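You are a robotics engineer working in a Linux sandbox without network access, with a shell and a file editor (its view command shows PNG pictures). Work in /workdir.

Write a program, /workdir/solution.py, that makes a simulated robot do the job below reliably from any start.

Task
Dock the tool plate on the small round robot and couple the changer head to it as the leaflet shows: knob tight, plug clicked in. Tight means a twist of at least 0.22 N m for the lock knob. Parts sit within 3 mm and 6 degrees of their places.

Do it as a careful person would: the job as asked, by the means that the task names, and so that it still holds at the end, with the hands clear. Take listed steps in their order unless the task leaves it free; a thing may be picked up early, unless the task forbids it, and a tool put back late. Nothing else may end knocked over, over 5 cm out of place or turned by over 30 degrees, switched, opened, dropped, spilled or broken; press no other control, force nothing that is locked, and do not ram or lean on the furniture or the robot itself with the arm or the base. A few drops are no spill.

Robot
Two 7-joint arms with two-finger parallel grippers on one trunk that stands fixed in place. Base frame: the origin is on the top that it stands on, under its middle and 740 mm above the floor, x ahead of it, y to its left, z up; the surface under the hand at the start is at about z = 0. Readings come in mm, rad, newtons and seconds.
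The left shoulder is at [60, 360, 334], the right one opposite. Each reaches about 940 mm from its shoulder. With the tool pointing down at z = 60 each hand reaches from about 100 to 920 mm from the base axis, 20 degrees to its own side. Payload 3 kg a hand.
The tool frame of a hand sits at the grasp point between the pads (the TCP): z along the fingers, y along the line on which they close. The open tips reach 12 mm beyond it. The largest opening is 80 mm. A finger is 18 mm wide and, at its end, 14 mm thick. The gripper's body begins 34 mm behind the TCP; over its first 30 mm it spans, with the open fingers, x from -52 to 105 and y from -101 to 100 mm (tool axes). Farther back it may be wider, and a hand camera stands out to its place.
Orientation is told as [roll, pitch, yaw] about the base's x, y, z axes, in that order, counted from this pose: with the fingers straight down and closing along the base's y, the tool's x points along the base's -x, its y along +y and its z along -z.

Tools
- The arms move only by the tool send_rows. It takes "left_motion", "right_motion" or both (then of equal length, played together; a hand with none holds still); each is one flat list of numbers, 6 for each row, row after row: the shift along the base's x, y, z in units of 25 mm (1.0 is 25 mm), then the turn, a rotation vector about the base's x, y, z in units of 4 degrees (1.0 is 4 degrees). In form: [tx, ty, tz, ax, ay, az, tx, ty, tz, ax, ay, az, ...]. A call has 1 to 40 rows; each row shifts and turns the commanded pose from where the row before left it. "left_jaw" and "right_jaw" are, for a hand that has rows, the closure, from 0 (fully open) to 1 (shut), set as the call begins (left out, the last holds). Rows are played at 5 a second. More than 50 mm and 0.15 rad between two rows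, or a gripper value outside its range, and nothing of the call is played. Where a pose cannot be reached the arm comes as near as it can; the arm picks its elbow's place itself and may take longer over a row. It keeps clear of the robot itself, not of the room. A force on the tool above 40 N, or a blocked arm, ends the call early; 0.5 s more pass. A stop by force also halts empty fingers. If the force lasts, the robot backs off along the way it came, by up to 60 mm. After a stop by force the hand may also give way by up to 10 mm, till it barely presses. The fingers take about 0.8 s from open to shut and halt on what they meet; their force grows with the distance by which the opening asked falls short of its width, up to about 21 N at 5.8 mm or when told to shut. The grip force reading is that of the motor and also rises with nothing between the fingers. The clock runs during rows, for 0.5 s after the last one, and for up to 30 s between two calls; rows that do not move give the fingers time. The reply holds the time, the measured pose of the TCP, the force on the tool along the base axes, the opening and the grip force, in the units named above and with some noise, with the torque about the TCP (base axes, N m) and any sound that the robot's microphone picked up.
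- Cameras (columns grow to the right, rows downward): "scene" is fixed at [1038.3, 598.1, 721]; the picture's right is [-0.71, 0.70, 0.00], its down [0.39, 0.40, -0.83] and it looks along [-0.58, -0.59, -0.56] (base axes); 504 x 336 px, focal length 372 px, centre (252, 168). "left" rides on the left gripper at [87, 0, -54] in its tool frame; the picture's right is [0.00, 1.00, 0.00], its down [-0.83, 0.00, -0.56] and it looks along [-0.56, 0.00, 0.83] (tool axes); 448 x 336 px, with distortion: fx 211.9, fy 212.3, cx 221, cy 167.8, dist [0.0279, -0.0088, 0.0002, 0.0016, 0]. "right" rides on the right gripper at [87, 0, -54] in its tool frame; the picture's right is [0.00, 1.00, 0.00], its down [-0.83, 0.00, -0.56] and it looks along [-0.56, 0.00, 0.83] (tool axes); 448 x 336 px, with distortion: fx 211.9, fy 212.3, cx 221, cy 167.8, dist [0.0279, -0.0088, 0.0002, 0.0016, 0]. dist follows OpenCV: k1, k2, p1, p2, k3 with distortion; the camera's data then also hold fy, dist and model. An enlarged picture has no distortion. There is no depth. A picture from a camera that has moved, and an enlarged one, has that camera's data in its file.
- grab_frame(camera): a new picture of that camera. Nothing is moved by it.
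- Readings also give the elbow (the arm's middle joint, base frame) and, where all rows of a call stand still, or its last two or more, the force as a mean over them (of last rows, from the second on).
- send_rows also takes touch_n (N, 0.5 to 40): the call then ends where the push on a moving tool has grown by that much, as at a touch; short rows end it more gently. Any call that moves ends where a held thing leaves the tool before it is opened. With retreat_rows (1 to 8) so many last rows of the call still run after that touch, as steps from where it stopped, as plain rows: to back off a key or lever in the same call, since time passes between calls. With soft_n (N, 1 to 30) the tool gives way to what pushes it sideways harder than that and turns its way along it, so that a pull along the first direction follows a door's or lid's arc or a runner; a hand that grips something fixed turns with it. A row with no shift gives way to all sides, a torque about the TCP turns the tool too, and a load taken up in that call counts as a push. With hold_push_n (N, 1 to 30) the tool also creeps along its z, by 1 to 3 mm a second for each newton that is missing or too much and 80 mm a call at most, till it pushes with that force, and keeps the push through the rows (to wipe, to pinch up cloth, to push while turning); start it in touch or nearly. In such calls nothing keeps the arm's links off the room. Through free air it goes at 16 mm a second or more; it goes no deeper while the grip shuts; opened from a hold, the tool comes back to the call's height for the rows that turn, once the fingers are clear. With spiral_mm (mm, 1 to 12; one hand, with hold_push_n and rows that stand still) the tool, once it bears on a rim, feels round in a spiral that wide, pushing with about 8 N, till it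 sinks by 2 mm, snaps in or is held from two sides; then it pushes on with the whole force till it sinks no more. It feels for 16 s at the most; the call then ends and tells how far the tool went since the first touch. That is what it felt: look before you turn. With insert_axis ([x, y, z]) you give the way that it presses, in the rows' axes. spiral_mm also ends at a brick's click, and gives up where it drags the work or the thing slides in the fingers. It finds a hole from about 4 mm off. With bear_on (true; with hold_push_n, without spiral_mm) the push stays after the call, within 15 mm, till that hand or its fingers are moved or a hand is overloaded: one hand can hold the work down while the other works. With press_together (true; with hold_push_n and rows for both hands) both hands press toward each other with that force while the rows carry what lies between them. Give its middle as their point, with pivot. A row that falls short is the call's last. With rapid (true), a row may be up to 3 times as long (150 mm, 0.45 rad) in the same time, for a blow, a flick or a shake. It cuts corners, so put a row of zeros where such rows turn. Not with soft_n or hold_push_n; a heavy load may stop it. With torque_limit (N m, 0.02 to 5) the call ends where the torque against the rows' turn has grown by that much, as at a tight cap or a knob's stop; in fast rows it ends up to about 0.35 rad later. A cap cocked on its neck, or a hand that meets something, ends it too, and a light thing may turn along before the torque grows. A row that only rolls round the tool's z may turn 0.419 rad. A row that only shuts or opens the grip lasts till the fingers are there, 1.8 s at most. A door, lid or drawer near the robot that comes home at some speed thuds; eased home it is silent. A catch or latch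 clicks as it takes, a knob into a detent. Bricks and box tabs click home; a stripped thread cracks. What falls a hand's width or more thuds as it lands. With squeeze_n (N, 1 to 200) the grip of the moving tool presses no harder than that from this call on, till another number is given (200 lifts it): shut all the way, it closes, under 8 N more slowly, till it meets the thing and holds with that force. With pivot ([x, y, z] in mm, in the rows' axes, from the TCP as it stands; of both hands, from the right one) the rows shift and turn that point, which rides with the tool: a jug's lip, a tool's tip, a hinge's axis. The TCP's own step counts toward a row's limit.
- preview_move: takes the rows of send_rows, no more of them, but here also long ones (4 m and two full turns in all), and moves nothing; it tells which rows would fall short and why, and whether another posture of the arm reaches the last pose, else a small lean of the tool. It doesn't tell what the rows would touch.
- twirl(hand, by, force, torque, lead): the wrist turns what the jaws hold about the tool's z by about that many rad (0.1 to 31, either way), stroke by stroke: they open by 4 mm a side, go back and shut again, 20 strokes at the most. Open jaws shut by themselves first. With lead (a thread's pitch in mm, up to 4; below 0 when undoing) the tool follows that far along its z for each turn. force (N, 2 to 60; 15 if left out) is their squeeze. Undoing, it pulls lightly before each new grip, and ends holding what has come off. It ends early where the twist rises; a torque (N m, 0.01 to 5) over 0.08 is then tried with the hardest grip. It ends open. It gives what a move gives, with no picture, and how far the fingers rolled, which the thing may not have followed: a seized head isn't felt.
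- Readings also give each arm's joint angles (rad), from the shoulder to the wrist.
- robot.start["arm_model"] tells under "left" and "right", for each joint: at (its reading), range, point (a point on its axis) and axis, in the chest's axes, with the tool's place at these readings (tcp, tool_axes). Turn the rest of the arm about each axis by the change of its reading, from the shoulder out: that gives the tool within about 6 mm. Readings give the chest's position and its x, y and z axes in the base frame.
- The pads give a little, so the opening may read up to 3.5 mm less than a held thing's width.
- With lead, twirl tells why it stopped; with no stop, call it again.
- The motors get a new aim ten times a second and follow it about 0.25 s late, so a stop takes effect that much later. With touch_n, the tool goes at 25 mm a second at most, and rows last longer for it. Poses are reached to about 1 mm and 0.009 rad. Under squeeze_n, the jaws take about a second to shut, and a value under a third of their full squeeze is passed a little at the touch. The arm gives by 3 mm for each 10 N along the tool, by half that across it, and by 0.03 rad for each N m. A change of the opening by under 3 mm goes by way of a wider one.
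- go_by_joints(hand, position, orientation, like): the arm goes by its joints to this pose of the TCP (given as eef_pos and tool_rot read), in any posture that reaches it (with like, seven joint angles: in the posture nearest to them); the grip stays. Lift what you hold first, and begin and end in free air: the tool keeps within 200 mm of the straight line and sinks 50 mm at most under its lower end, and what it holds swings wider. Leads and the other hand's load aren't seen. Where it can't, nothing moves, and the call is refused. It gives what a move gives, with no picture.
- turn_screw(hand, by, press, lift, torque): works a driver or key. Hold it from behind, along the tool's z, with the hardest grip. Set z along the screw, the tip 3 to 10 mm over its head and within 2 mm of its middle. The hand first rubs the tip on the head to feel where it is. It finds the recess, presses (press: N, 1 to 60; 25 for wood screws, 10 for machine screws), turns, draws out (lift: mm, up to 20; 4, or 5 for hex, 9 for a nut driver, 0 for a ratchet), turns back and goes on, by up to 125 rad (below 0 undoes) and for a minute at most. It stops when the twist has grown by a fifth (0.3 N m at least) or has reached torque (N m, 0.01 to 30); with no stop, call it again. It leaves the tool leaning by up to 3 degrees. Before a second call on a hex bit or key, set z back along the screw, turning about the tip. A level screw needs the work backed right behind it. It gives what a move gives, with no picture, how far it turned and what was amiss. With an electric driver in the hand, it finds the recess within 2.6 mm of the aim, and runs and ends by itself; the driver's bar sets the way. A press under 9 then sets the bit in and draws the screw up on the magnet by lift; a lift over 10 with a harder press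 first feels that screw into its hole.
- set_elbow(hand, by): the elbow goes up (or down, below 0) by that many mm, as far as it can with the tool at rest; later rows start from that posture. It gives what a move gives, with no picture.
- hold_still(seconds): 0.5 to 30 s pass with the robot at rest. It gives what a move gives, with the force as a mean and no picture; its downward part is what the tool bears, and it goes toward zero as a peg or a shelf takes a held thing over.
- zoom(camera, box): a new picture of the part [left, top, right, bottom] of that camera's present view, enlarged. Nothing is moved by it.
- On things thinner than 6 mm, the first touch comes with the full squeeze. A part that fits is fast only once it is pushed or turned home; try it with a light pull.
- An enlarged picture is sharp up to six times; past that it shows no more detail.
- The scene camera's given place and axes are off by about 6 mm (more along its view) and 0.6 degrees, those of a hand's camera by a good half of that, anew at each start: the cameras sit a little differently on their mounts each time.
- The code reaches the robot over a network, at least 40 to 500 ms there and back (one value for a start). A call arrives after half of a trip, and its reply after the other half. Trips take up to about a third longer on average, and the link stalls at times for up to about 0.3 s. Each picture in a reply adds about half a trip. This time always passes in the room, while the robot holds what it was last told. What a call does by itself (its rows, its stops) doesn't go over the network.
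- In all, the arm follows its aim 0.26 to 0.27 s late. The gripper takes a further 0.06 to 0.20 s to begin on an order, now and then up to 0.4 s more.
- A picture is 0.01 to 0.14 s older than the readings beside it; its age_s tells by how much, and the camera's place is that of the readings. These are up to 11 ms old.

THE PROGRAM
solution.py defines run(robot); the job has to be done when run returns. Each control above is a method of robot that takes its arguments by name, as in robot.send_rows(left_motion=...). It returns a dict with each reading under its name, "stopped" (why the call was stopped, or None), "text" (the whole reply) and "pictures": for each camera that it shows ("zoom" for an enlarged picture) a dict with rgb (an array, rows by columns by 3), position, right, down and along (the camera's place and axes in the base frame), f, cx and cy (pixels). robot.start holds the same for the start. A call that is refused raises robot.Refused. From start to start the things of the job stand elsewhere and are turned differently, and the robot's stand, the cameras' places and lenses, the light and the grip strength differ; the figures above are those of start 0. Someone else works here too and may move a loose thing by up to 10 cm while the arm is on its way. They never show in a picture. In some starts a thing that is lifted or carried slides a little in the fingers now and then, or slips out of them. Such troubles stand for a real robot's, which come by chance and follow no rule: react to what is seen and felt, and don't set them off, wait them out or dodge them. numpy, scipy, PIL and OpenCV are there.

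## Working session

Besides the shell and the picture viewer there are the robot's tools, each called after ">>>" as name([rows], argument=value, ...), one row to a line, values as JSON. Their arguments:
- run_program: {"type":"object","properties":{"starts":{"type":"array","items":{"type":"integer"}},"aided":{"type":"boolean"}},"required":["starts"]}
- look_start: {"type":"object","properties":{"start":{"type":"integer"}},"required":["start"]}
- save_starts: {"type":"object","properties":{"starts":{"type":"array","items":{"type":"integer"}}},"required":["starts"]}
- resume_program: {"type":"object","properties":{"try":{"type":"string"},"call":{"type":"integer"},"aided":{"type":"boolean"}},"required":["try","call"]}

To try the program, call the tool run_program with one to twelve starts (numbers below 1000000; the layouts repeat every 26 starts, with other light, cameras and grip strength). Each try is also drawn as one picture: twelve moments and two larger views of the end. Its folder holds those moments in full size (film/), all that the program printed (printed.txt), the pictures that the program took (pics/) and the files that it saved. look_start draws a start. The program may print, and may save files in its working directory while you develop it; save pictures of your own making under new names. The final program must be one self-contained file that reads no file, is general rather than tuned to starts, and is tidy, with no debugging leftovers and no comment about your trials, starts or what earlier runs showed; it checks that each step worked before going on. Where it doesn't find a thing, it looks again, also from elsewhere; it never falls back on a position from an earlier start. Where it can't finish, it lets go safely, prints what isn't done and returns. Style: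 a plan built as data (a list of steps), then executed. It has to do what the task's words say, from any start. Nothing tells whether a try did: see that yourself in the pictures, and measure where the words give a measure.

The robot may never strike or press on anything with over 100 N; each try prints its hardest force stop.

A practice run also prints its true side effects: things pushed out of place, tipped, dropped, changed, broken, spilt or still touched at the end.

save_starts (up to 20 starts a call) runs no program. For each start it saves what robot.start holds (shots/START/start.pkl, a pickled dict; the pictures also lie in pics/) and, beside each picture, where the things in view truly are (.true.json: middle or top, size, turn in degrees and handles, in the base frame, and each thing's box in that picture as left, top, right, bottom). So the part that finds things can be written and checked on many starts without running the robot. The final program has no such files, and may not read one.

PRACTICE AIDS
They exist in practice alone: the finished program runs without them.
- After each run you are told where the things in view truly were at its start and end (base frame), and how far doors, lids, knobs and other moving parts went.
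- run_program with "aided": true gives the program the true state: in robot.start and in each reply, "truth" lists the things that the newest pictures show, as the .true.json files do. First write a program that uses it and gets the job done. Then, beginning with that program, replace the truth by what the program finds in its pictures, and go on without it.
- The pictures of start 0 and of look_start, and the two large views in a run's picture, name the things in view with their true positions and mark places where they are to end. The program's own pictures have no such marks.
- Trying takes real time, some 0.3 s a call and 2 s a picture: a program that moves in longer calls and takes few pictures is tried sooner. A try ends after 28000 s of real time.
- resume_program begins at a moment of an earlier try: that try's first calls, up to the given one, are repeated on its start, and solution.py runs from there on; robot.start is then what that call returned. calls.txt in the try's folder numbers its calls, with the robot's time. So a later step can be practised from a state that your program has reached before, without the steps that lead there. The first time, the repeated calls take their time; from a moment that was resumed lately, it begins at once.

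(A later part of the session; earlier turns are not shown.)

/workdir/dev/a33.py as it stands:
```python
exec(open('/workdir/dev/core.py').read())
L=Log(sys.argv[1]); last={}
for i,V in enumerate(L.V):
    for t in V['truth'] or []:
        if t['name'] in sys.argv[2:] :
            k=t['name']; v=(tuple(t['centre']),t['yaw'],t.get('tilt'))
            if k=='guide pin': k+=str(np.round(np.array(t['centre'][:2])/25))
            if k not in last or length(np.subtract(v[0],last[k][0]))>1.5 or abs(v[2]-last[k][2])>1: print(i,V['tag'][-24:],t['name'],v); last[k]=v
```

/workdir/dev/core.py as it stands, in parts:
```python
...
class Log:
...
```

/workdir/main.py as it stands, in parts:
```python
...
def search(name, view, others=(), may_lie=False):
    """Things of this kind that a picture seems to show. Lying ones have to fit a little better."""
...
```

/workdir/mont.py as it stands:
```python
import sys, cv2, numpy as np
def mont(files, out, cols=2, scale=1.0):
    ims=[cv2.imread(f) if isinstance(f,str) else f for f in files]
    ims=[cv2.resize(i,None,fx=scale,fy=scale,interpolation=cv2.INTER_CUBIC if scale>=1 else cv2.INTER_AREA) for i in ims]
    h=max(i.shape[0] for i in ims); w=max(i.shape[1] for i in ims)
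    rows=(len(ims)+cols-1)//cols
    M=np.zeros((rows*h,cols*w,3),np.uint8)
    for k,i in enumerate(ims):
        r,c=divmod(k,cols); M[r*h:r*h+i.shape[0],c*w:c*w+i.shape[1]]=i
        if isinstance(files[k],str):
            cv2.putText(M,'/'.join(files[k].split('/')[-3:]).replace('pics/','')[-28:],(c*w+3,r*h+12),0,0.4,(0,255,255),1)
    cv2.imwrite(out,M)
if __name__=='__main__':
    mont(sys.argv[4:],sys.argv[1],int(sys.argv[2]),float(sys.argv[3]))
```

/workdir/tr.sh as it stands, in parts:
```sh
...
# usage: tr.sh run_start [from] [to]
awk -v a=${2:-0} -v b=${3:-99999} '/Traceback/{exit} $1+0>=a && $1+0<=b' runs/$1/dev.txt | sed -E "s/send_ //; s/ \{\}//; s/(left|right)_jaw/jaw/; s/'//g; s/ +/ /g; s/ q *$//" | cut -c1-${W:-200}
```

>>> run_program(starts=[67,80,33,69,79,82,83,87,88,89,90,91], aided=true)

```text
start 67: the program ran to its end; ended at 777 s after 341 calls; force stops 0; side effects: none; picture: runs/022_start67/film.png
truly, at the start (base frame, mm): blue rest post middle [749.0, 60.0, 25.0], turned 116.0 degrees; orange rest post middle [713.0, -142.0, 25.0], turned -151.0 degrees; oval tool plate middle [261.0, 131.0, 27.0], turned -3.0 degrees; guide pin middle [589.0, -149.0, 18.0], turned -121.0 degrees; guide pin middle [570.0, 34.0, 18.0], turned 120.0 degrees; changer head middle [113.0, -143.0, 13.0], turned 101.0 degrees; lock knob middle [593.0, 133.0, 9.0], turned 143.0 degrees; code plug middle [388.0, 157.0, 22.0], turned -146.0 degrees; leaflet middle [576.0, -334.0, 133.0], turned 177.0 degrees; small round robot middle [400.0, -80.0, 50.0], turned -180.0 degrees; peg holder middle [670.0, -60.0, 9.0], turned -180.0 degrees
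truly, at the end (base frame, mm): blue rest post middle [438.0, -80.0, 113.0], turned -145.0 degrees; orange rest post middle [362.0, -80.0, 113.0], turned -38.0 degrees; oval tool plate middle [400.0, -80.0, 151.0], turned -179.0 degrees; guide pin middle [380.0, -95.0, 146.0], turned 178.0 degrees; guide pin middle [420.0, -95.0, 146.0], turned 14.0 degrees; changer head middle [402.0, -80.0, 153.0], turned -179.0 degrees; lock knob middle [400.0, -80.0, 175.0], turned -155.0 degrees; code plug middle [336.0, -81.0, 178.0], turned -116.0 degrees; small round robot middle [400.0, -80.0, 50.0], turned 180.0 degrees; leaflet middle [575.0, -342.0, 133.0], turned 177.0 degrees; peg holder middle [670.0, -60.0, 9.0], turned 180.0 degrees
blue post: done
orange post: the orange post has left the fingers
orange post: done
plate: the plate is not where it was
plate: the plate has left the fingers
plate: done
pin 1: done
pin 2: done
head: done
knob: tightened with 0.36 N m
knob: done
plug: done
The job is done.
cpu 135 s 273 MB

start 80: the program ran to its end; ended at 681 s after 288 calls; force stops 0; side effects: none; picture: runs/022_start80/film.png
truly, at the start (base frame, mm): blue rest post middle [525.0, 357.0, 25.0], turned -151.0 degrees; orange rest post middle [241.0, 66.0, 25.0], turned -159.0 degrees; oval tool plate middle [348.0, -291.0, 27.0], turned -128.0 degrees; guide pin middle [498.0, 124.0, 18.0], turned 18.0 degrees; guide pin middle [343.0, 352.0, 18.0], turned 138.0 degrees; changer head middle [575.0, -292.0, 13.0], turned -57.0 degrees; lock knob middle [144.0, 34.0, 9.0], turned 85.0 degrees; code plug middle [551.0, 134.0, 22.0], turned -10.0 degrees; small round robot middle [430.0, -50.0, 50.0], turned -90.0 degrees; peg holder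 middle [410.0, 220.0, 9.0], turned -90.0 degrees; leaflet middle [715.0, 309.0, 133.0], turned -93.0 degrees
truly, at the end (base frame, mm): blue rest post middle [430.0, -12.0, 113.0], turned -58.0 degrees; orange rest post middle [430.0, -88.0, 113.0], turned 168.0 degrees; oval tool plate middle [430.0, -50.0, 151.0], turned -91.0 degrees; guide pin middle [444.0, -70.0, 146.0], turned 50.0 degrees; guide pin middle [445.0, -30.0, 146.0], turned -180.0 degrees; changer head middle [430.0, -47.0, 153.0], turned -92.0 degrees; lock knob middle [430.0, -50.0, 175.0], turned -21.0 degrees; code plug middle [428.0, -112.0, 179.0], turned -115.0 degrees; small round robot middle [430.0, -50.0, 50.0], turned -90.0 degrees; peg holder middle [410.0, 220.0, 9.0], turned -90.0 degrees
blue post: done
orange post: done
plate: done
pin 1: done
pin 2: done
head: done
knob: tightened with 0.33 N m
knob: done
plug: done
The job is done.
cpu 116 s 284 MB

start 33: the program ran to its end; ended at 736 s after 362 calls; force stops 0; side effects: none; picture: runs/022_start33/film.png
truly, at the start (base frame, mm): blue rest post middle [177.0, -196.0, 25.0], turned -54.0 degrees; orange rest post middle [406.0, 68.0, 25.0], turned 109.0 degrees; oval tool plate middle [269.0, -376.0, 27.0], turned 34.0 degrees; guide pin middle [45.0, -129.0, 18.0], turned 151.0 degrees; guide pin middle [76.0, 211.0, 18.0], turned -97.0 degrees; changer head middle [571.0, -189.0, 13.0], turned -152.0 degrees; lock knob middle [23.0, 197.0, 9.0], turned -23.0 degrees; code plug middle [99.0, -100.0, 22.0], turned 56.0 degrees; leaflet middle [476.0, 225.0, 133.0], turned -52.0 degrees; small round robot middle [339.0, -85.0, 50.0], turned -45.0 degrees
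truly, at the end (base frame, mm): blue rest post middle [313.0, -58.0, 113.0], turned -169.0 degrees; oval tool plate middle [339.0, -84.0, 151.0], turned -45.0 degrees; changer head middle [338.0, -83.0, 153.0], turned -45.0 degrees; lock knob middle [339.0, -84.0, 175.0], turned 174.0 degrees; code plug middle [384.0, -130.0, 178.0], turned -18.0 degrees; leaflet middle [476.0, 225.0, 133.0], turned -52.0 degrees; small round robot middle [339.0, -85.0, 50.0], turned -45.0 degrees; peg holder middle [134.0, 92.0, 9.0], turned -45.0 degrees
blue post: done
orange post: done
plate: done
pin 1: done
pin 2: stopped in row 3 (right hand): the arm was blocked (arm near the robot's body); the commanded pose is now the measured one
pin 2: done
head: done
knob: tightened with 0.37 N m
knob: done
plug: done
The job is done.
cpu 141 s 282 MB

start 69: the program ran to its end; ended at 713 s after 332 calls; force stops 0; side effects: none; picture: runs/022_start69/film.png
truly, at the start (base frame, mm): blue rest post middle [624.0, 54.0, 25.0], turned 17.0 degrees; orange rest post middle [785.0, 29.0, 25.0], turned 55.0 degrees; oval tool plate middle [312.0, 203.0, 27.0], turned -8.0 degrees; guide pin middle [782.0, -222.0, 18.0], turned 0.0 degrees; guide pin middle [596.0, 96.0, 18.0], turned 73.0 degrees; changer head middle [208.0, -66.0, 13.0], turned -42.0 degrees; lock knob middle [554.0, 146.0, 9.0], turned -53.0 degrees; code plug middle [608.0, -95.0, 22.0], turned 14.0 degrees; small round robot middle [450.0, -80.0, 50.0], turned -180.0 degrees; leaflet middle [597.0, -383.0, 133.0], turned 178.0 degrees; peg holder middle [720.0, -60.0, 9.0], turned -180.0 degrees
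truly, at the end (base frame, mm): blue rest post middle [488.0, -80.0, 113.0], turned 35.0 degrees; orange rest post middle [412.0, -80.0, 113.0], turned 163.0 degrees; oval tool plate middle [450.0, -80.0, 151.0], turned -179.0 degrees; guide pin middle [431.0, -95.0, 146.0], turned 16.0 degrees; guide pin middle [471.0, -95.0, 146.0], turned 89.0 degrees; changer head middle [453.0, -80.0, 153.0], turned -179.0 degrees; lock knob middle [450.0, -80.0, 175.0], turned -67.0 degrees; code plug middle [387.0, -81.0, 178.0], turned 89.0 degrees; leaflet middle [597.0, -383.0, 133.0], turned 178.0 degrees; small round robot middle [450.0, -80.0, 50.0], turned 180.0 degrees; peg holder middle [720.0, -60.0, 9.0], turned -180.0 degrees
blue post: done
orange post: the orange post has left the fingers
orange post: done
plate: done
pin 1: done
pin 2: done
head: the head has left the fingers
head: done
knob: tightened with 0.35 N m
knob: done
plug: done
The job is done.
cpu 111 s 273 MB

start 79: the program ran to its end; ended at 587 s after 272 calls; force stops 0; side effects: none; picture: runs/022_start79/film.png
truly, at the start (base frame, mm): blue rest post middle [644.0, -184.0, 25.0], turned -22.0 degrees; orange rest post middle [423.0, 132.0, 25.0], turned -151.0 degrees; oval tool plate middle [304.0, 142.0, 27.0], turned 1.0 degrees; guide pin middle [566.0, -172.0, 18.0], turned 156.0 degrees; guide pin middle [723.0, -195.0, 18.0], turned -159.0 degrees; changer head middle [173.0, -98.0, 13.0], turned 96.0 degrees; lock knob middle [584.0, 135.0, 9.0], turned -164.0 degrees; code plug middle [722.0, -145.0, 22.0], turned 74.0 degrees; leaflet middle [580.0, -390.0, 133.0], turned 176.0 degrees; peg holder middle [670.0, -60.0, 9.0], turned -180.0 degrees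; small round robot middle [400.0, -80.0, 50.0], turned -180.0 degrees
truly, at the end (base frame, mm): blue rest post middle [438.0, -80.0, 113.0], turned 79.0 degrees; oval tool plate middle [400.0, -79.0, 151.0], turned 180.0 degrees; guide pin middle [380.0, -95.0, 146.0], turned 59.0 degrees; guide pin middle [420.0, -94.0, 146.0], turned -145.0 degrees; changer head middle [402.0, -80.0, 153.0], turned -179.0 degrees; lock knob middle [400.0, -79.0, 175.0], turned 92.0 degrees; code plug middle [336.0, -81.0, 178.0], turned 74.0 degrees; small round robot middle [400.0, -80.0, 50.0], turned 180.0 degrees; leaflet middle [580.0, -390.0, 133.0], turned 176.0 degrees; peg holder middle [670.0, -60.0, 9.0], turned -180.0 degrees
blue post: done
orange post: done
plate: done
pin 1: done
pin 2: done
head: done
knob: tightened with 0.35 N m
knob: done
plug: done
The job is done.
cpu 98 s 275 MB

start 82: the program ran to its end; ended at 595 s after 297 calls; force stops 0; side effects: none; picture: runs/022_start82/film.png
truly, at the start (base frame, mm): blue rest post middle [499.0, -17.0, 25.0], turned -69.0 degrees; orange rest post middle [173.0, -120.0, 25.0], turned 177.0 degrees; oval tool plate middle [320.0, -400.0, 27.0], turned -75.0 degrees; guide pin middle [490.0, 146.0, 18.0], turned 177.0 degrees; changer head middle [489.0, -487.0, 13.0], turned -37.0 degrees; lock knob middle [150.0, -192.0, 9.0], turned 64.0 degrees; code plug middle [440.0, 59.0, 22.0], turned 35.0 degrees; small round robot middle [380.0, -200.0, 50.0], turned -90.0 degrees; leaflet middle [669.0, -50.0, 133.0], turned -103.0 degrees; peg holder middle [360.0, 70.0, 9.0], turned -90.0 degrees
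truly, at the end (base frame, mm): blue rest post middle [380.0, -162.0, 113.0], turned -16.0 degrees; oval tool plate middle [380.0, -199.0, 151.0], turned -89.0 degrees; guide pin middle [396.0, -219.0, 146.0], turned -152.0 degrees; changer head middle [380.0, -198.0, 153.0], turned -90.0 degrees; lock knob middle [380.0, -199.0, 175.0], turned 81.0 degrees; code plug middle [381.0, -264.0, 178.0], turned 109.0 degrees; peg holder middle [360.0, 70.0, 9.0], turned -90.0 degrees; leaflet middle [669.0, -50.0, 133.0], turned -103.0 degrees; small round robot middle [380.0, -200.0, 50.0], turned -90.0 degrees
blue post: done
orange post: done
plate: done
pin 1: done
pin 2: done
head: done
knob: tightened with 0.36 N m
knob: done
plug: done
The job is done.
cpu 97 s 280 MB

start 83: the program ran to its end; ended at 564 s after 265 calls; force stops 0; side effects: none; picture: runs/022_start83/film.png
truly, at the start (base frame, mm): blue rest post middle [480.0, 115.0, 25.0], turned -114.0 degrees; orange rest post middle [819.0, -84.0, 25.0], turned 143.0 degrees; oval tool plate middle [272.0, 153.0, 27.0], turned 113.0 degrees; guide pin middle [572.0, -221.0, 18.0], turned -150.0 degrees; guide pin middle [527.0, 216.0, 18.0], turned 31.0 degrees; changer head middle [116.0, -112.0, 13.0], turned -97.0 degrees; lock knob middle [425.0, 141.0, 9.0], turned -116.0 degrees; code plug middle [682.0, -143.0, 22.0], turned -178.0 degrees; small round robot middle [400.0, -80.0, 50.0], turned -180.0 degrees; peg holder middle [670.0, -60.0, 9.0], turned -180.0 degrees; leaflet middle [579.0, -347.0, 133.0], turned -179.0 degrees
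truly, at the end (base frame, mm): blue rest post middle [438.0, -80.0, 113.0], turned -124.0 degrees; orange rest post middle [362.0, -80.0, 113.0], turned -54.0 degrees; oval tool plate middle [401.0, -80.0, 151.0], turned -179.0 degrees; guide pin middle [381.0, -96.0, 146.0], turned -11.0 degrees; guide pin middle [421.0, -95.0, 146.0], turned 62.0 degrees; changer head middle [402.0, -80.0, 153.0], turned -178.0 degrees; lock knob middle [401.0, -80.0, 175.0], turned -97.0 degrees; code plug middle [336.0, -83.0, 178.0], turned -175.0 degrees; small round robot middle [400.0, -80.0, 50.0], turned 180.0 degrees; leaflet middle [579.0, -347.0, 133.0], turned -179.0 degrees; peg holder middle [670.0, -60.0, 9.0], turned -180.0 degrees
blue post: done
orange post: done
plate: done
pin 1: done
pin 2: done
head: done
knob: tightened with 0.35 N m
knob: done
plug: done
The job is done.
cpu 98 s 273 MB

start 87: the program ran to its end; ended at 640 s after 306 calls; force stops 0; side effects: none; picture: runs/022_start87/film.png
truly, at the start (base frame, mm): blue rest post middle [523.0, 64.0, 25.0], turned 165.0 degrees; orange rest post middle [163.0, 193.0, 25.0], turned -150.0 degrees; oval tool plate middle [285.0, -369.0, 27.0], turned -168.0 degrees; guide pin middle [455.0, 58.0, 18.0], turned -93.0 degrees; changer head middle [478.0, -333.0, 13.0], turned 23.0 degrees; lock knob middle [133.0, -187.0, 9.0], turned -165.0 degrees; code plug middle [168.0, -8.0, 22.0], turned -176.0 degrees; leaflet middle [661.0, 45.0, 133.0], turned -88.0 degrees; small round robot middle [380.0, -100.0, 50.0], turned -90.0 degrees; peg holder middle [360.0, 170.0, 9.0], turned -90.0 degrees
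truly, at the end (base frame, mm): blue rest post middle [380.0, -62.0, 113.0], turned 58.0 degrees; orange rest post middle [380.0, -138.0, 113.0], turned -55.0 degrees; oval tool plate middle [380.0, -100.0, 151.0], turned -89.0 degrees; guide pin middle [395.0, -120.0, 146.0], turned 176.0 degrees; changer head middle [380.0, -98.0, 153.0], turned -89.0 degrees; lock knob middle [380.0, -100.0, 175.0], turned 98.0 degrees; code plug middle [381.0, -163.0, 178.0], turned -115.0 degrees; small round robot middle [380.0, -100.0, 50.0], turned -90.0 degrees; leaflet middle [661.0, 45.0, 133.0], turned -88.0 degrees; peg holder middle [360.0, 170.0, 9.0], turned -90.0 degrees
blue post: done
orange post: done
plate: done
pin 1: done
pin 2: done
head: done
knob: the knob has to be gripped anew
knob: tightened with 0.37 N m
knob: done
plug: done
The job is done.
cpu 131 s 287 MB

start 88: the program ran to its end; ended at 722 s after 317 calls; force stops 0; side effects: none; picture: runs/022_start88/film.png
truly, at the start (base frame, mm): blue rest post middle [809.0, -159.0, 25.0], turned -92.0 degrees; orange rest post middle [757.0, -24.0, 25.0], turned 29.0 degrees; oval tool plate middle [345.0, 42.0, 27.0], turned -42.0 degrees; guide pin middle [910.0, -147.0, 18.0], turned -159.0 degrees; guide pin middle [642.0, 110.0, 18.0], turned 24.0 degrees; changer head middle [486.0, -262.0, 13.0], turned -3.0 degrees; lock knob middle [704.0, 124.0, 9.0], turned 133.0 degrees; code plug middle [818.0, 109.0, 22.0], turned -126.0 degrees; small round robot middle [600.0, -80.0, 50.0], turned -180.0 degrees; leaflet middle [843.0, -348.0, 133.0], turned 174.0 degrees
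truly, at the end (base frame, mm): blue rest post middle [638.0, -80.0, 113.0], turned 35.0 degrees; orange rest post middle [562.0, -80.0, 113.0], turned 122.0 degrees; oval tool plate middle [600.0, -80.0, 151.0], turned -180.0 degrees; guide pin middle [580.0, -95.0, 146.0], turned 21.0 degrees; guide pin middle [620.0, -95.0, 146.0], turned 83.0 degrees; changer head middle [601.0, -80.0, 153.0], turned -180.0 degrees; lock knob middle [600.0, -80.0, 175.0], turned 163.0 degrees; code plug middle [535.0, -80.0, 178.0], turned -20.0 degrees; small round robot middle [600.0, -80.0, 50.0], turned 180.0 degrees; leaflet middle [843.0, -348.0, 133.0], turned 174.0 degrees
blue post: done
orange post: done
plate: done
pin 1: done
pin 2: the pin 2 is not where it was
pin 2: done
head: done
knob: tightened with 0.36 N m
knob: done
plug: done
The job is done.
cpu 111 s 277 MB

start 89: the program ran to its end; ended at 635 s after 303 calls; force stops 0; side effects: none; picture: runs/022_start89/film.png
truly, at the start (base frame, mm): blue rest post middle [488.0, 12.0, 25.0], turned 21.0 degrees; orange rest post middle [132.0, -96.0, 25.0], turned -128.0 degrees; oval tool plate middle [285.0, -425.0, 27.0], turned -69.0 degrees; guide pin middle [174.0, 73.0, 18.0], turned 18.0 degrees; guide pin middle [255.0, -225.0, 18.0], turned -56.0 degrees; changer head middle [540.0, -367.0, 13.0], turned 10.0 degrees; lock knob middle [266.0, -23.0, 9.0], turned -102.0 degrees; code plug middle [537.0, 142.0, 22.0], turned -144.0 degrees; leaflet middle [706.0, 68.0, 133.0], turned -85.0 degrees; small round robot middle [430.0, -150.0, 50.0], turned -90.0 degrees; peg holder middle [410.0, 120.0, 9.0], turned -90.0 degrees
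truly, at the end (base frame, mm): blue rest post middle [430.0, -112.0, 113.0], turned 34.0 degrees; orange rest post middle [430.0, -188.0, 113.0], turned -147.0 degrees; oval tool plate middle [430.0, -149.0, 151.0], turned -89.0 degrees; changer head middle [430.0, -148.0, 153.0], turned -89.0 degrees; lock knob middle [430.0, -149.0, 175.0], turned -11.0 degrees; code plug middle [431.0, -214.0, 178.0], turned 125.0 degrees; peg holder middle [410.0, 120.0, 9.0], turned -90.0 degrees; small round robot middle [430.0, -150.0, 50.0], turned -90.0 degrees; leaflet middle [706.0, 68.0, 133.0], turned -85.0 degrees
blue post: done
orange post: done
plate: done
pin 1: done
pin 2: done
head: the head is not where it was
head: done
knob: tightened with 0.35 N m
knob: done
plug: done
The job is done.
cpu 113 s 273 MB

start 90: the program ran to its end; ended at 682 s after 267 calls; force stops 0; side effects: none; picture: runs/022_start90/film.png
truly, at the start (base frame, mm): blue rest post middle [773.0, 25.0, 25.0], turned -95.0 degrees; orange rest post middle [324.0, 113.0, 25.0], turned -154.0 degrees; oval tool plate middle [442.0, 170.0, 27.0], turned 70.0 degrees; guide pin middle [604.0, 62.0, 18.0], turned 66.0 degrees; guide pin middle [572.0, 23.0, 18.0], turned -123.0 degrees; changer head middle [151.0, -101.0, 13.0], turned -179.0 degrees; lock knob middle [267.0, 104.0, 9.0], turned 97.0 degrees; code plug middle [651.0, -148.0, 22.0], turned 69.0 degrees; small round robot middle [400.0, -80.0, 50.0], turned -180.0 degrees; peg holder middle [670.0, -60.0, 9.0], turned -180.0 degrees; leaflet middle [778.0, -338.0, 133.0], turned 163.0 degrees
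truly, at the end (base frame, mm): blue rest post middle [438.0, -80.0, 113.0], turned -17.0 degrees; oval tool plate middle [400.0, -79.0, 151.0], turned -180.0 degrees; guide pin middle [420.0, -94.0, 146.0], turned 80.0 degrees; guide pin middle [380.0, -95.0, 146.0], turned -62.0 degrees; changer head middle [402.0, -80.0, 153.0], turned -180.0 degrees; lock knob middle [400.0, -79.0, 175.0], turned 70.0 degrees; code plug middle [336.0, -80.0, 178.0], turned 54.0 degrees; small round robot middle [400.0, -80.0, 50.0], turned 180.0 degrees; peg holder middle [670.0, -60.0, 9.0], turned -180.0 degrees
blue post: done
orange post: done
plate: done
pin 1: done
pin 2: done
head: done
knob: tightened with 0.36 N m
knob: done
plug: done
The job is done.
cpu 95 s 274 MB

start 91: the program ran to its end; ended at 726 s after 310 calls; force stops 0; side effects: none; picture: runs/022_start91/film.png
truly, at the start (base frame, mm): blue rest post middle [556.0, -14.0, 25.0], turned 0.0 degrees; orange rest post middle [578.0, 32.0, 25.0], turned 127.0 degrees; oval tool plate middle [160.0, 141.0, 27.0], turned 113.0 degrees; guide pin middle [498.0, 140.0, 18.0], turned -92.0 degrees; guide pin middle [594.0, -136.0, 18.0], turned 52.0 degrees; changer head middle [157.0, -105.0, 13.0], turned -119.0 degrees; lock knob middle [577.0, 166.0, 9.0], turned 1.0 degrees; code plug middle [787.0, 86.0, 22.0], turned 109.0 degrees; leaflet middle [676.0, -363.0, 133.0], turned 173.0 degrees; small round robot middle [400.0, -80.0, 50.0], turned -180.0 degrees; peg holder middle [670.0, -60.0, 9.0], turned -180.0 degrees
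truly, at the end (base frame, mm): blue rest post middle [438.0, -80.0, 113.0], turned 57.0 degrees; orange rest post middle [362.0, -80.0, 113.0], turned 142.0 degrees; oval tool plate middle [400.0, -80.0, 151.0], turned 179.0 degrees; guide pin middle [420.0, -95.0, 146.0], turned -50.0 degrees; guide pin middle [380.0, -94.0, 146.0], turned 81.0 degrees; changer head middle [402.0, -80.0, 153.0], turned 179.0 degrees; lock knob middle [400.0, -80.0, 175.0], turned 64.0 degrees; code plug middle [336.0, -79.0, 178.0], turned -161.0 degrees; small round robot middle [400.0, -80.0, 50.0], turned 180.0 degrees; peg holder middle [670.0, -60.0, 9.0], turned -180.0 degrees; leaflet middle [676.0, -363.0, 133.0], turned 173.0 degrees
survey: stopped in row 2 (right hand): the arm was blocked; the commanded pose is now the measured one
blue post: done
orange post: done
plate: done
pin 1: done
pin 2: done
head: done
knob: tightened with 0.35 N m
knob: done
plug: done
The job is done.
cpu 126 s 292 MB
```

```bash
cd /workdir; cp -r src src_022; f(){ sed -E "s/send_ //; s/ \{\}//; s/'//g; s/ +/ /g; s/(left|right)_jaw/jaw/" | cut -c1-${1:-230}; }; echo 91; grep -B9 -A4 "the arm was blocked" runs/022_start91/dev.txt | head -16 | f; echo 33; grep -B7 "the arm was blocked" runs/022_start33/dev.txt | head -9 | f; echo 80; grep -A22 " tighten" runs/022_start80/dev.txt | grep "tz" | awk '{for(i=1;i<=NF;i++) if($i=="tz") printf "%s ",$(i+1)}'; echo; grep -A12 " lower plug" runs/022_start80/dev.txt | f 170; python3 dev/a33.py 022_start67 leaflet
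```

```text
91
 21.9 survey -179.99999999999997
 21.9 r 20 {jaw: 0.0} [371.9, -201.8, 403.5] [0.0, -0.6, 62.1] F [0.0, -0.1, -0.3] w 80.1 q [0.5, -0.7, -0.1, 2.5, -0.0, 1.3, -0.6] 
 28.4 set_e r 0 {hand: right, by: 80} [372.1, -202.0, 403.5] [0.0, -0.6, 61.9] F [-1.0, 0.0, 0.6] w 80.1 q [0.5, -0.7, -0.1, 2.5, -0.0, 1.3, -0.6] [right hand out of reach, approached as far as the arm can: row 1]
 29.6 r 2 {jaw: 0.0} [362.8, -186.5, 404.0] [0.1, -2.1, 75.9] F [0.0, 0.2, -0.2] w 80.1 q 
 30.9 set_e r 0 {hand: right, by: 80} [362.8, -186.5, 404.0] [0.0, -2.1, 75.9] F [0.0, 0.4, -0.4] w 80.1 q [0.6, -0.7, -0.1, 2.5, -0.0, 1.3, -0.8] [right hand out of reach, approached as far as the arm can: row 1]
 32.1 r 2 {jaw: 0.0} [354.0, -170.8, 404.5] [-0.3, -3.2, 89.7] F [0.5, -0.2, 0.0] w 80.1 q 
 33.4 set_e r 0 {hand: right, by: 80} [354.0, -170.9, 404.4] [-0.3, -3.3, 89.5] F [0.8, 0.4, -0.7] w 80.1 q [0.7, -0.7, -0.1, 2.5, -0.0, 1.3, -1.0] [right hand out of reach, approached as far as the arm can: row 1]
 34.6 r 2 {jaw: 0.0} [347.3, -155.0, 404.0] [0.2, -4.5, 103.9] F [-0.8, 0.3, -0.3] w 80.1 q 
 35.9 set_e r 0 {hand: right, by: 80} [347.2, -155.2, 404.3] [0.1, -4.7, 103.8] F [0.1, 0.2, 0.5] w 80.1 q [0.8, -0.7, -0.2, 2.5, -0.0, 1.3, -1.2] [right hand out of reach, approached as far as the arm can: row 1]
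 37.0 r 2 {jaw: 0.0} [341.4, -145.2, 402.8] [0.1, -5.4, 113.2] F [0.8, 0.7, 0.3] w 80.1 q row 2 (right hand): the arm was blocked; the commanded pose is now the measured one [the right forearm leant on something, up to 21 N, stops
 39.3 TROUBLE survey stopped in row 2 (right hand): the arm was blocked; the commanded pose is now the measured one
 39.3 TROUBLE prepare stopped in row 2 (right hand): the arm was blocked; the commanded pose is now the measured one
 39.3 recover
 39.3 prepare
 39.3 find_work
 39.3 pic 7 scene
33
 314.3 r 10 {touch_n: 6} [75.5, 209.9, 30.6] [-0.2, -25.0, 59.9] F [0.2, 0.3, -0.2] w 32.0 q 
 316.9 look_again pin 2
 316.9 pic 38 right
 316.9 => look_again pin@[74.9, 208.0, -0.0] y0.0 t0.0 s0.66 cpu 0.1
 316.9 r 1 [75.3, 209.0, 30.8] [-0.2, -25.0, 60.1] F [0.3, 0.2, 1.3] w 32.0 q 
 318.0 r 1 [74.1, 208.7, 29.5] [0.3, -24.8, 60.2] F [-0.4, 0.5, 0.4] w 32.0 q [the right forearm leant on something, up to 5 N]
 318.9 r 3 {jaw: 1.0} [73.7, 209.0, 30.3] [0.3, -24.8, 60.2] F [-0.2, -0.3, -0.1] w 10.8 q 
 320.0 r 3 [72.6, 208.4, 50.3] [0.3, -24.9, 60.2] F [-0.1, -1.0, 0.0] w 10.8 q row 3 (right hand): the arm was blocked (arm near the robots body); the commanded pose is now the measured one [stops so far: 1]
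 321.1 TROUBLE pick stopped in row 3 (right hand): the arm was blocked (arm near the robots body); the commanded pose is now the measured one
80
0.01 -0.03 0.15 0.18 0.36 0.31 0.35 0.31 0.25 0.31 0.28 0.29 0.2 0.18 0.16 0.18 0.01 
 665.8 lower plug 6
 665.8 l 7 {touch_n: 6} [427.8, -112.3, 187.7] [0.0, 0.6, -91.0] F [-0.9, 0.3, 0.2] w 17.4 q TOUCH 
 668.1 => lower foot 160.1 seat 156.0 cpu 0.0
 668.1 l 10 {touch_n: 15} [427.9, -112.4, 183.7] [0.1, 0.5, -90.4] F [-0.8, 0.0, 6.9] w 17.4 q [heard: snap]
 670.9 l 1 [427.7, -112.3, 183.7] [0.1, 0.5, -90.5] F [0.7, -2.1, 2.8] w 17.4 q 
 671.9 l 1 [427.7, -112.4, 183.7] [0.0, 0.7, -90.5] F [0.7, -2.7, 2.5] w 17.4 q 
 672.9 let_go
 672.9 l 3 {jaw: 0.62} [427.7, -112.3, 183.7] [-0.1, 0.7, -90.5] F [0.5, 0.6, -0.7] w 30.5 q 
 675.0 l 3 [426.9, -111.0, 236.5] [0.1, 1.1, -90.5] F [-0.1, 0.4, 0.8] w 30.5 q 
 676.4 confirm plug
 676.4 pic 55 left
 676.4 => confirm plug@[427.8, -112.6, 156.0] y-91.4 t0.0 s0.68 seat [ 427.5 -112.6 156. ] cpu 0.4
 676.4 => click_in cpu 7.0
0 prepare/find_work leaflet ((576.0, -334.0, 133.0), 177.0, 0)
32 line_up/fetch/find leaflet ((575.0, -342.0, 133.0), 177.0, 0)
```

```bash
cd /workdir && cat > dev/a42.py <<'E'
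exec(open('/workdir/dev/core.py').read())
import os,re
pat=sys.argv[1:] or ['013','014','015','016','017','022']
n=0
for r in sorted(sum([glob.glob('runs/%s_*'%p) for p in pat],[])):
    if not os.path.exists(r+'/log.pkl'): continue
    n+=1; L=Log(os.path.basename(r))
    for nm,h,k,rep in L.L['moves']:
        m=re.search(r'the (left|right) (.*?) (leant|struck|hit|bumped|rubbed)[^\n]*',rep['text'])
        if m or 'blocked' in (rep['stopped'] or ''):
            S=[s for s in L.L['snaps'] if s['t']<rep['time_s']][-1]
            print(r[5:],rep['time_s'],S['name'],nm,h,np.round(rep[h+'_eef_pos']),np.degrees(rep[h+'_tool_rot']).round(),'q',np.round(rep[h+'_joint angles'],2),'elb',np.round(rep[h+'_elbow']),m.group(0)[:70] if m else rep['stopped'][20:90])
print(n,'runs')
E
python3 dev/a42.py; grep -h -o "\['[^]]*\]" runs/01[3-7]_*/dev.txt runs/022*/dev.txt | sed -E "s/[0-9.]+/N/g; s/left|right/X/g; s/row[ N,]*/row /g" | cut -c1-110 | sort | uniq -c | sort -rn | head -24
```

```text
017_start81 310.4 look_again send_rows left [765.  43.  17.] [ -0. -25.  33.] q [ 0.93  1.21 -0.64  1.3   0.3   0.6   1.05] elb [288. 134. 384.] the left forearm leant on something, up to 6 N
017_start81 311.6 look_again send_rows left [764.  44.  17.] [  0. -25.  33.] q [ 0.93  1.21 -0.64  1.3   0.3   0.6   1.05] elb [288. 134. 384.] the left forearm leant on something, up to 6 N
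017_start81 312.5 look_again send_rows left [763.  42.  17.] [  0. -25.  33.] q [ 0.94  1.21 -0.63  1.3   0.3   0.6   1.05] elb [287. 131. 382.] the left forearm leant on something, up to 9 N
017_start81 314.2 look_again send_rows left [763.  42.  17.] [  0. -25.  33.] q [ 0.94  1.21 -0.64  1.3   0.3   0.6   1.05] elb [288. 132. 388.] the left forearm leant on something, up to 7 N
017_start81 315.5 look_again send_rows left [762.  41.  71.] [  0. -25.  33.] q [ 0.97  1.1  -0.66  1.36  0.28  0.64  1.03] elb [277. 136. 421.] the left forearm leant on something, up to 7 N
022_start33 318.9 look_again send_rows right [ 74. 209.  30.] [  0. -25.  60.] q [ 2.    0.67 -0.52  2.25 -0.75 -0.12  1.35] elb [  -9. -112.  536.] the right forearm leant on something, up to 5 N
022_start33 321.1 look_again send_rows right [ 73. 208.  50.] [  0. -25.  60.] q [ 1.98  0.6  -0.5   2.28 -0.75 -0.08  1.32] elb [   1. -128.  552.] ght hand): the arm was blocked (arm near the robot's body); the comman
022_start91 39.3 survey send_rows right [ 341. -145.  403.] [  0.  -5. 113.] q [ 0.75 -0.67 -0.12  2.51  0.02  1.27 -1.32] elb [ -29. -457.  632.] the right forearm leant on something, up to 21 N
70 runs
    395 ['X hand out of reach, approached as far as the arm can: row ']
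    296 ['stops so far: N']
    181 ['fingers rolled: N', 'strokes: N']
     57 ['heard: snap']
     20 ['X hand out of reach, approached as far as the arm can: row ', 'stops so far: N']
     14 ['heard: thud']
     12 ['the X tool went since the first touch: [-N, N, -N]
     11 ['the X tool went since the first touch: [-N, -N, -N]
      8 ['the X tool went since the first touch: [N, -N, -N]
      7 ['the X tool went since the first touch: [N, N, -N]
      7 ['the X tool went since the first touch: [-N, N, N]
      7 ['the X tool went since the first touch: [-N, -N, N]
      6 ['the X forearm leant on something, up to N N']
      6 ['stops so far: N', 'fingers rolled: N', 'strokes: N']
      2 ['heard: snap', 'stops so far: N']
      1 ['the X tool went since the first touch: [N, N, N]
      1 ['the X forearm leant on something, up to N N', 'stops so far: N']
      1 ['heard: pop']
      1 ['X hand out of reach, approached as far as the arm can: row (row : the arm would meet the other arm; short by
```

```bash
cd /workdir && awk '/pic 29 /{p=1} p{print} /pic 33 /{exit}' runs/022_start67/dev.txt | sed -E "s/send_ //; s/ \{\}//; s/'//g; s/ +/ /g; s/(left|right)_jaw/jaw/" | cut -c1-170 | head -50; python3 - <<'E'
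exec(open('/workdir/dev/core.py').read())
L=Log('022_start67')
for i in range(14,36):
    t=[x for x in L.V[i]['truth'] or [] if x['name'] in('leaflet','orange rest post')]
    print(i,[(x['name'][:4],x['centre']) for x in t],end='; ')
E
```

```text
 183.7 pic 29 right
 183.7 => inspect orange post@[598.0, -234.3, 10.0] y163.6 t90.0 s0.80 cpu 1.5
 183.7 => find cpu 3.9
 183.7 approach 55
 183.7 park right 35
 183.7 r 23 [436.0, -427.1, 470.1] [0.0, -0.2, -9.8] F [0.1, -0.9, -0.3] w 80.0 q [-0.6, -0.6, 0.3, 2.3, 0.2, 1.5, -0.2] 
 198.9 l 17 {jaw: 0.18} [573.6, -211.3, 64.4] [-0.5, -4.8, -82.9] F [0.0, 0.2, -0.4] w 65.0 q [0.7, 1.0, 0.2, 1.2, -0.1, 0.9, -0.6] 
 204.2 => approach left c152 [574.0, -214.0, 15.0, -83.0, -5.0] w45.33524478543749 dFalse cpu 0.9
 204.2 pick orange post left c152 [574.0, -214.0, 15.0, -83.0, -5.0] w45.33524478543749 dFalse
 204.2 look_again orange post
 204.2 pic 30 left
 204.2 => look_again orange post@[597.9, -234.1, 10.0] y163.7 t90.0 s0.72 cpu 0.2
 204.2 l 1 [573.3, -211.6, 60.0] [0.0, -4.8, -82.4] F [-0.7, 0.5, -0.4] w 65.0 q 
 205.9 l 1 [572.7, -214.6, 62.3] [0.0, -4.7, -82.5] F [0.2, 0.3, -0.1] w 65.0 q 
 206.9 l 10 {touch_n: 6} [573.1, -214.2, 16.2] [0.0, -5.0, -82.8] F [0.6, 0.3, 0.0] w 65.0 q 
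 209.7 look_again orange post
 209.7 pic 31 left
 209.7 => look_again orange post@[597.9, -234.1, 10.0] y163.4 t90.0 s0.69 cpu 0.2
 209.7 l 1 [573.3, -214.2, 15.3] [0.0, -5.0, -82.8] F [0.4, -0.7, 0.0] w 65.0 q 
 211.3 l 1 [573.0, -213.2, 15.4] [0.0, -5.0, -82.8] F [-0.3, 0.3, 1.2] w 65.0 q 
 212.3 l 3 {jaw: 1.0} [572.9, -213.3, 15.3] [0.0, -5.0, -83.2] F [0.7, -0.2, 0.2] w 5.5 q 
 214.3 l 3 [571.9, -213.0, 69.0] [0.0, -5.0, -83.2] F [0.0, -0.2, -0.8] w 5.6 q 
 215.7 set_down orange post
 215.7 approach 30
 215.7 l 35 [520.1, 250.5, 48.3] [-0.4, 8.1, 118.6] F [-0.5, -0.2, -0.1] w 5.6 q [0.7, 0.4, -0.3, 2.5, 0.9, 0.3, 1.6] 
 233.0 => approach left c9 [521.0, 250.0, 18.0, 119.0, 8.0] wNone dTrue cpu 7.5
 233.0 l 18 {touch_n: 3} [519.4, 250.4, 17.2] [0.2, 8.0, 118.7] F [-0.6, 0.3, 0.4] w 5.6 q [0.6, 0.5, -0.2, 2.4, 1.0, 0.2, 1.5] TOUCH 
 237.3 let_go 
 237.3 l 3 {jaw: 0.75} [519.3, 250.3, 17.2] [-0.3, 8.1, 118.6] F [-1.0, -0.3, 0.0] w 19.8 q 
 238.8 l 3 [519.3, 250.7, 70.8] [-0.3, 8.1, 118.5] F [0.5, -1.0, -0.5] w 19.8 q 
 240.2 => set_down cpu 9.2
 240.2 find orange post
 240.2 l 8 {jaw: 0.0} [504.0, 238.3, 246.6] [-0.1, 0.0, 60.0] F [-0.5, 1.0, 0.1] w 80.1 q 
 243.5 pic 32 left
 243.5 pic 33 left
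14 [('oran', [713.0, -142.0, 25.0]), ('leaf', [576.0, -334.0, 133.0])]; 15 [('oran', [713.0, -142.0, 25.0]), ('leaf', [576.0, -334.0, 133.0])]; 16 [('oran', [713.0, -142.0, 25.0]), ('leaf', [576.0, -334.0, 133.0])]; 17 [('oran', [713.0, -142.0, 25.0]), ('leaf', [576.0, -334.0, 133.0])]; 18 [('oran', [713.0, -142.0, 25.0]), ('leaf', [576.0, -334.0, 133.0])]; 19 [('oran', [713.0, -142.0, 25.0]), ('leaf', [576.0, -334.0, 133.0])]; 20 [('oran', [713.0, -142.0, 25.0]), ('leaf', [576.0, -334.0, 133.0])]; 21 [('oran', [713.0, -142.0, 25.0]), ('leaf', [576.0, -334.0, 133.0])]; 22 [('oran', [713.0, -142.0, 25.0]), ('leaf', [576.0, -334.0, 133.0])]; 23 [('oran', [713.0, -142.0, 25.0]), ('leaf', [576.0, -334.0, 133.0])]; 24 [('oran', [713.0, -142.0, 25.0]), ('leaf', [576.0, -334.0, 133.0])]; 25 [('oran', [713.0, -142.0, 25.0]), ('leaf', [576.0, -334.0, 133.0])]; 26 [('oran', [713.0, -142.0, 25.0]), ('leaf', [576.0, -334.0, 133.0])]; 27 [('oran', [575.0, -225.0, 10.0]), ('leaf', [576.0, -334.0, 133.0])]; 28 [('oran', [575.0, -225.0, 10.0]), ('leaf', [576.0, -334.0, 133.0])]; 29 [('oran', [575.0, -225.0, 10.0]), ('leaf', [576.0, -334.0, 133.0])]; 30 [('oran', [575.0, -225.0, 10.0]), ('leaf', [576.0, -334.0, 133.0])]; 31 [('oran', [575.0, -225.0, 10.0]), ('leaf', [576.0, -334.0, 133.0])]; 32 [('oran', [510.0, 281.0, 10.0]), ('leaf', [575.0, -342.0, 133.0])]; 33 [('oran', [510.0, 281.0, 10.0]), ('leaf', [575.0, -342.0, 133.0])]; 34 [('oran', [510.0, 281.0, 10.0]), ('leaf', [575.0, -342.0, 133.0])]; 35 [('oran', [510.0, 281.0, 10.0]), ('leaf', [575.0, -342.0, 133.0])]; 
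```

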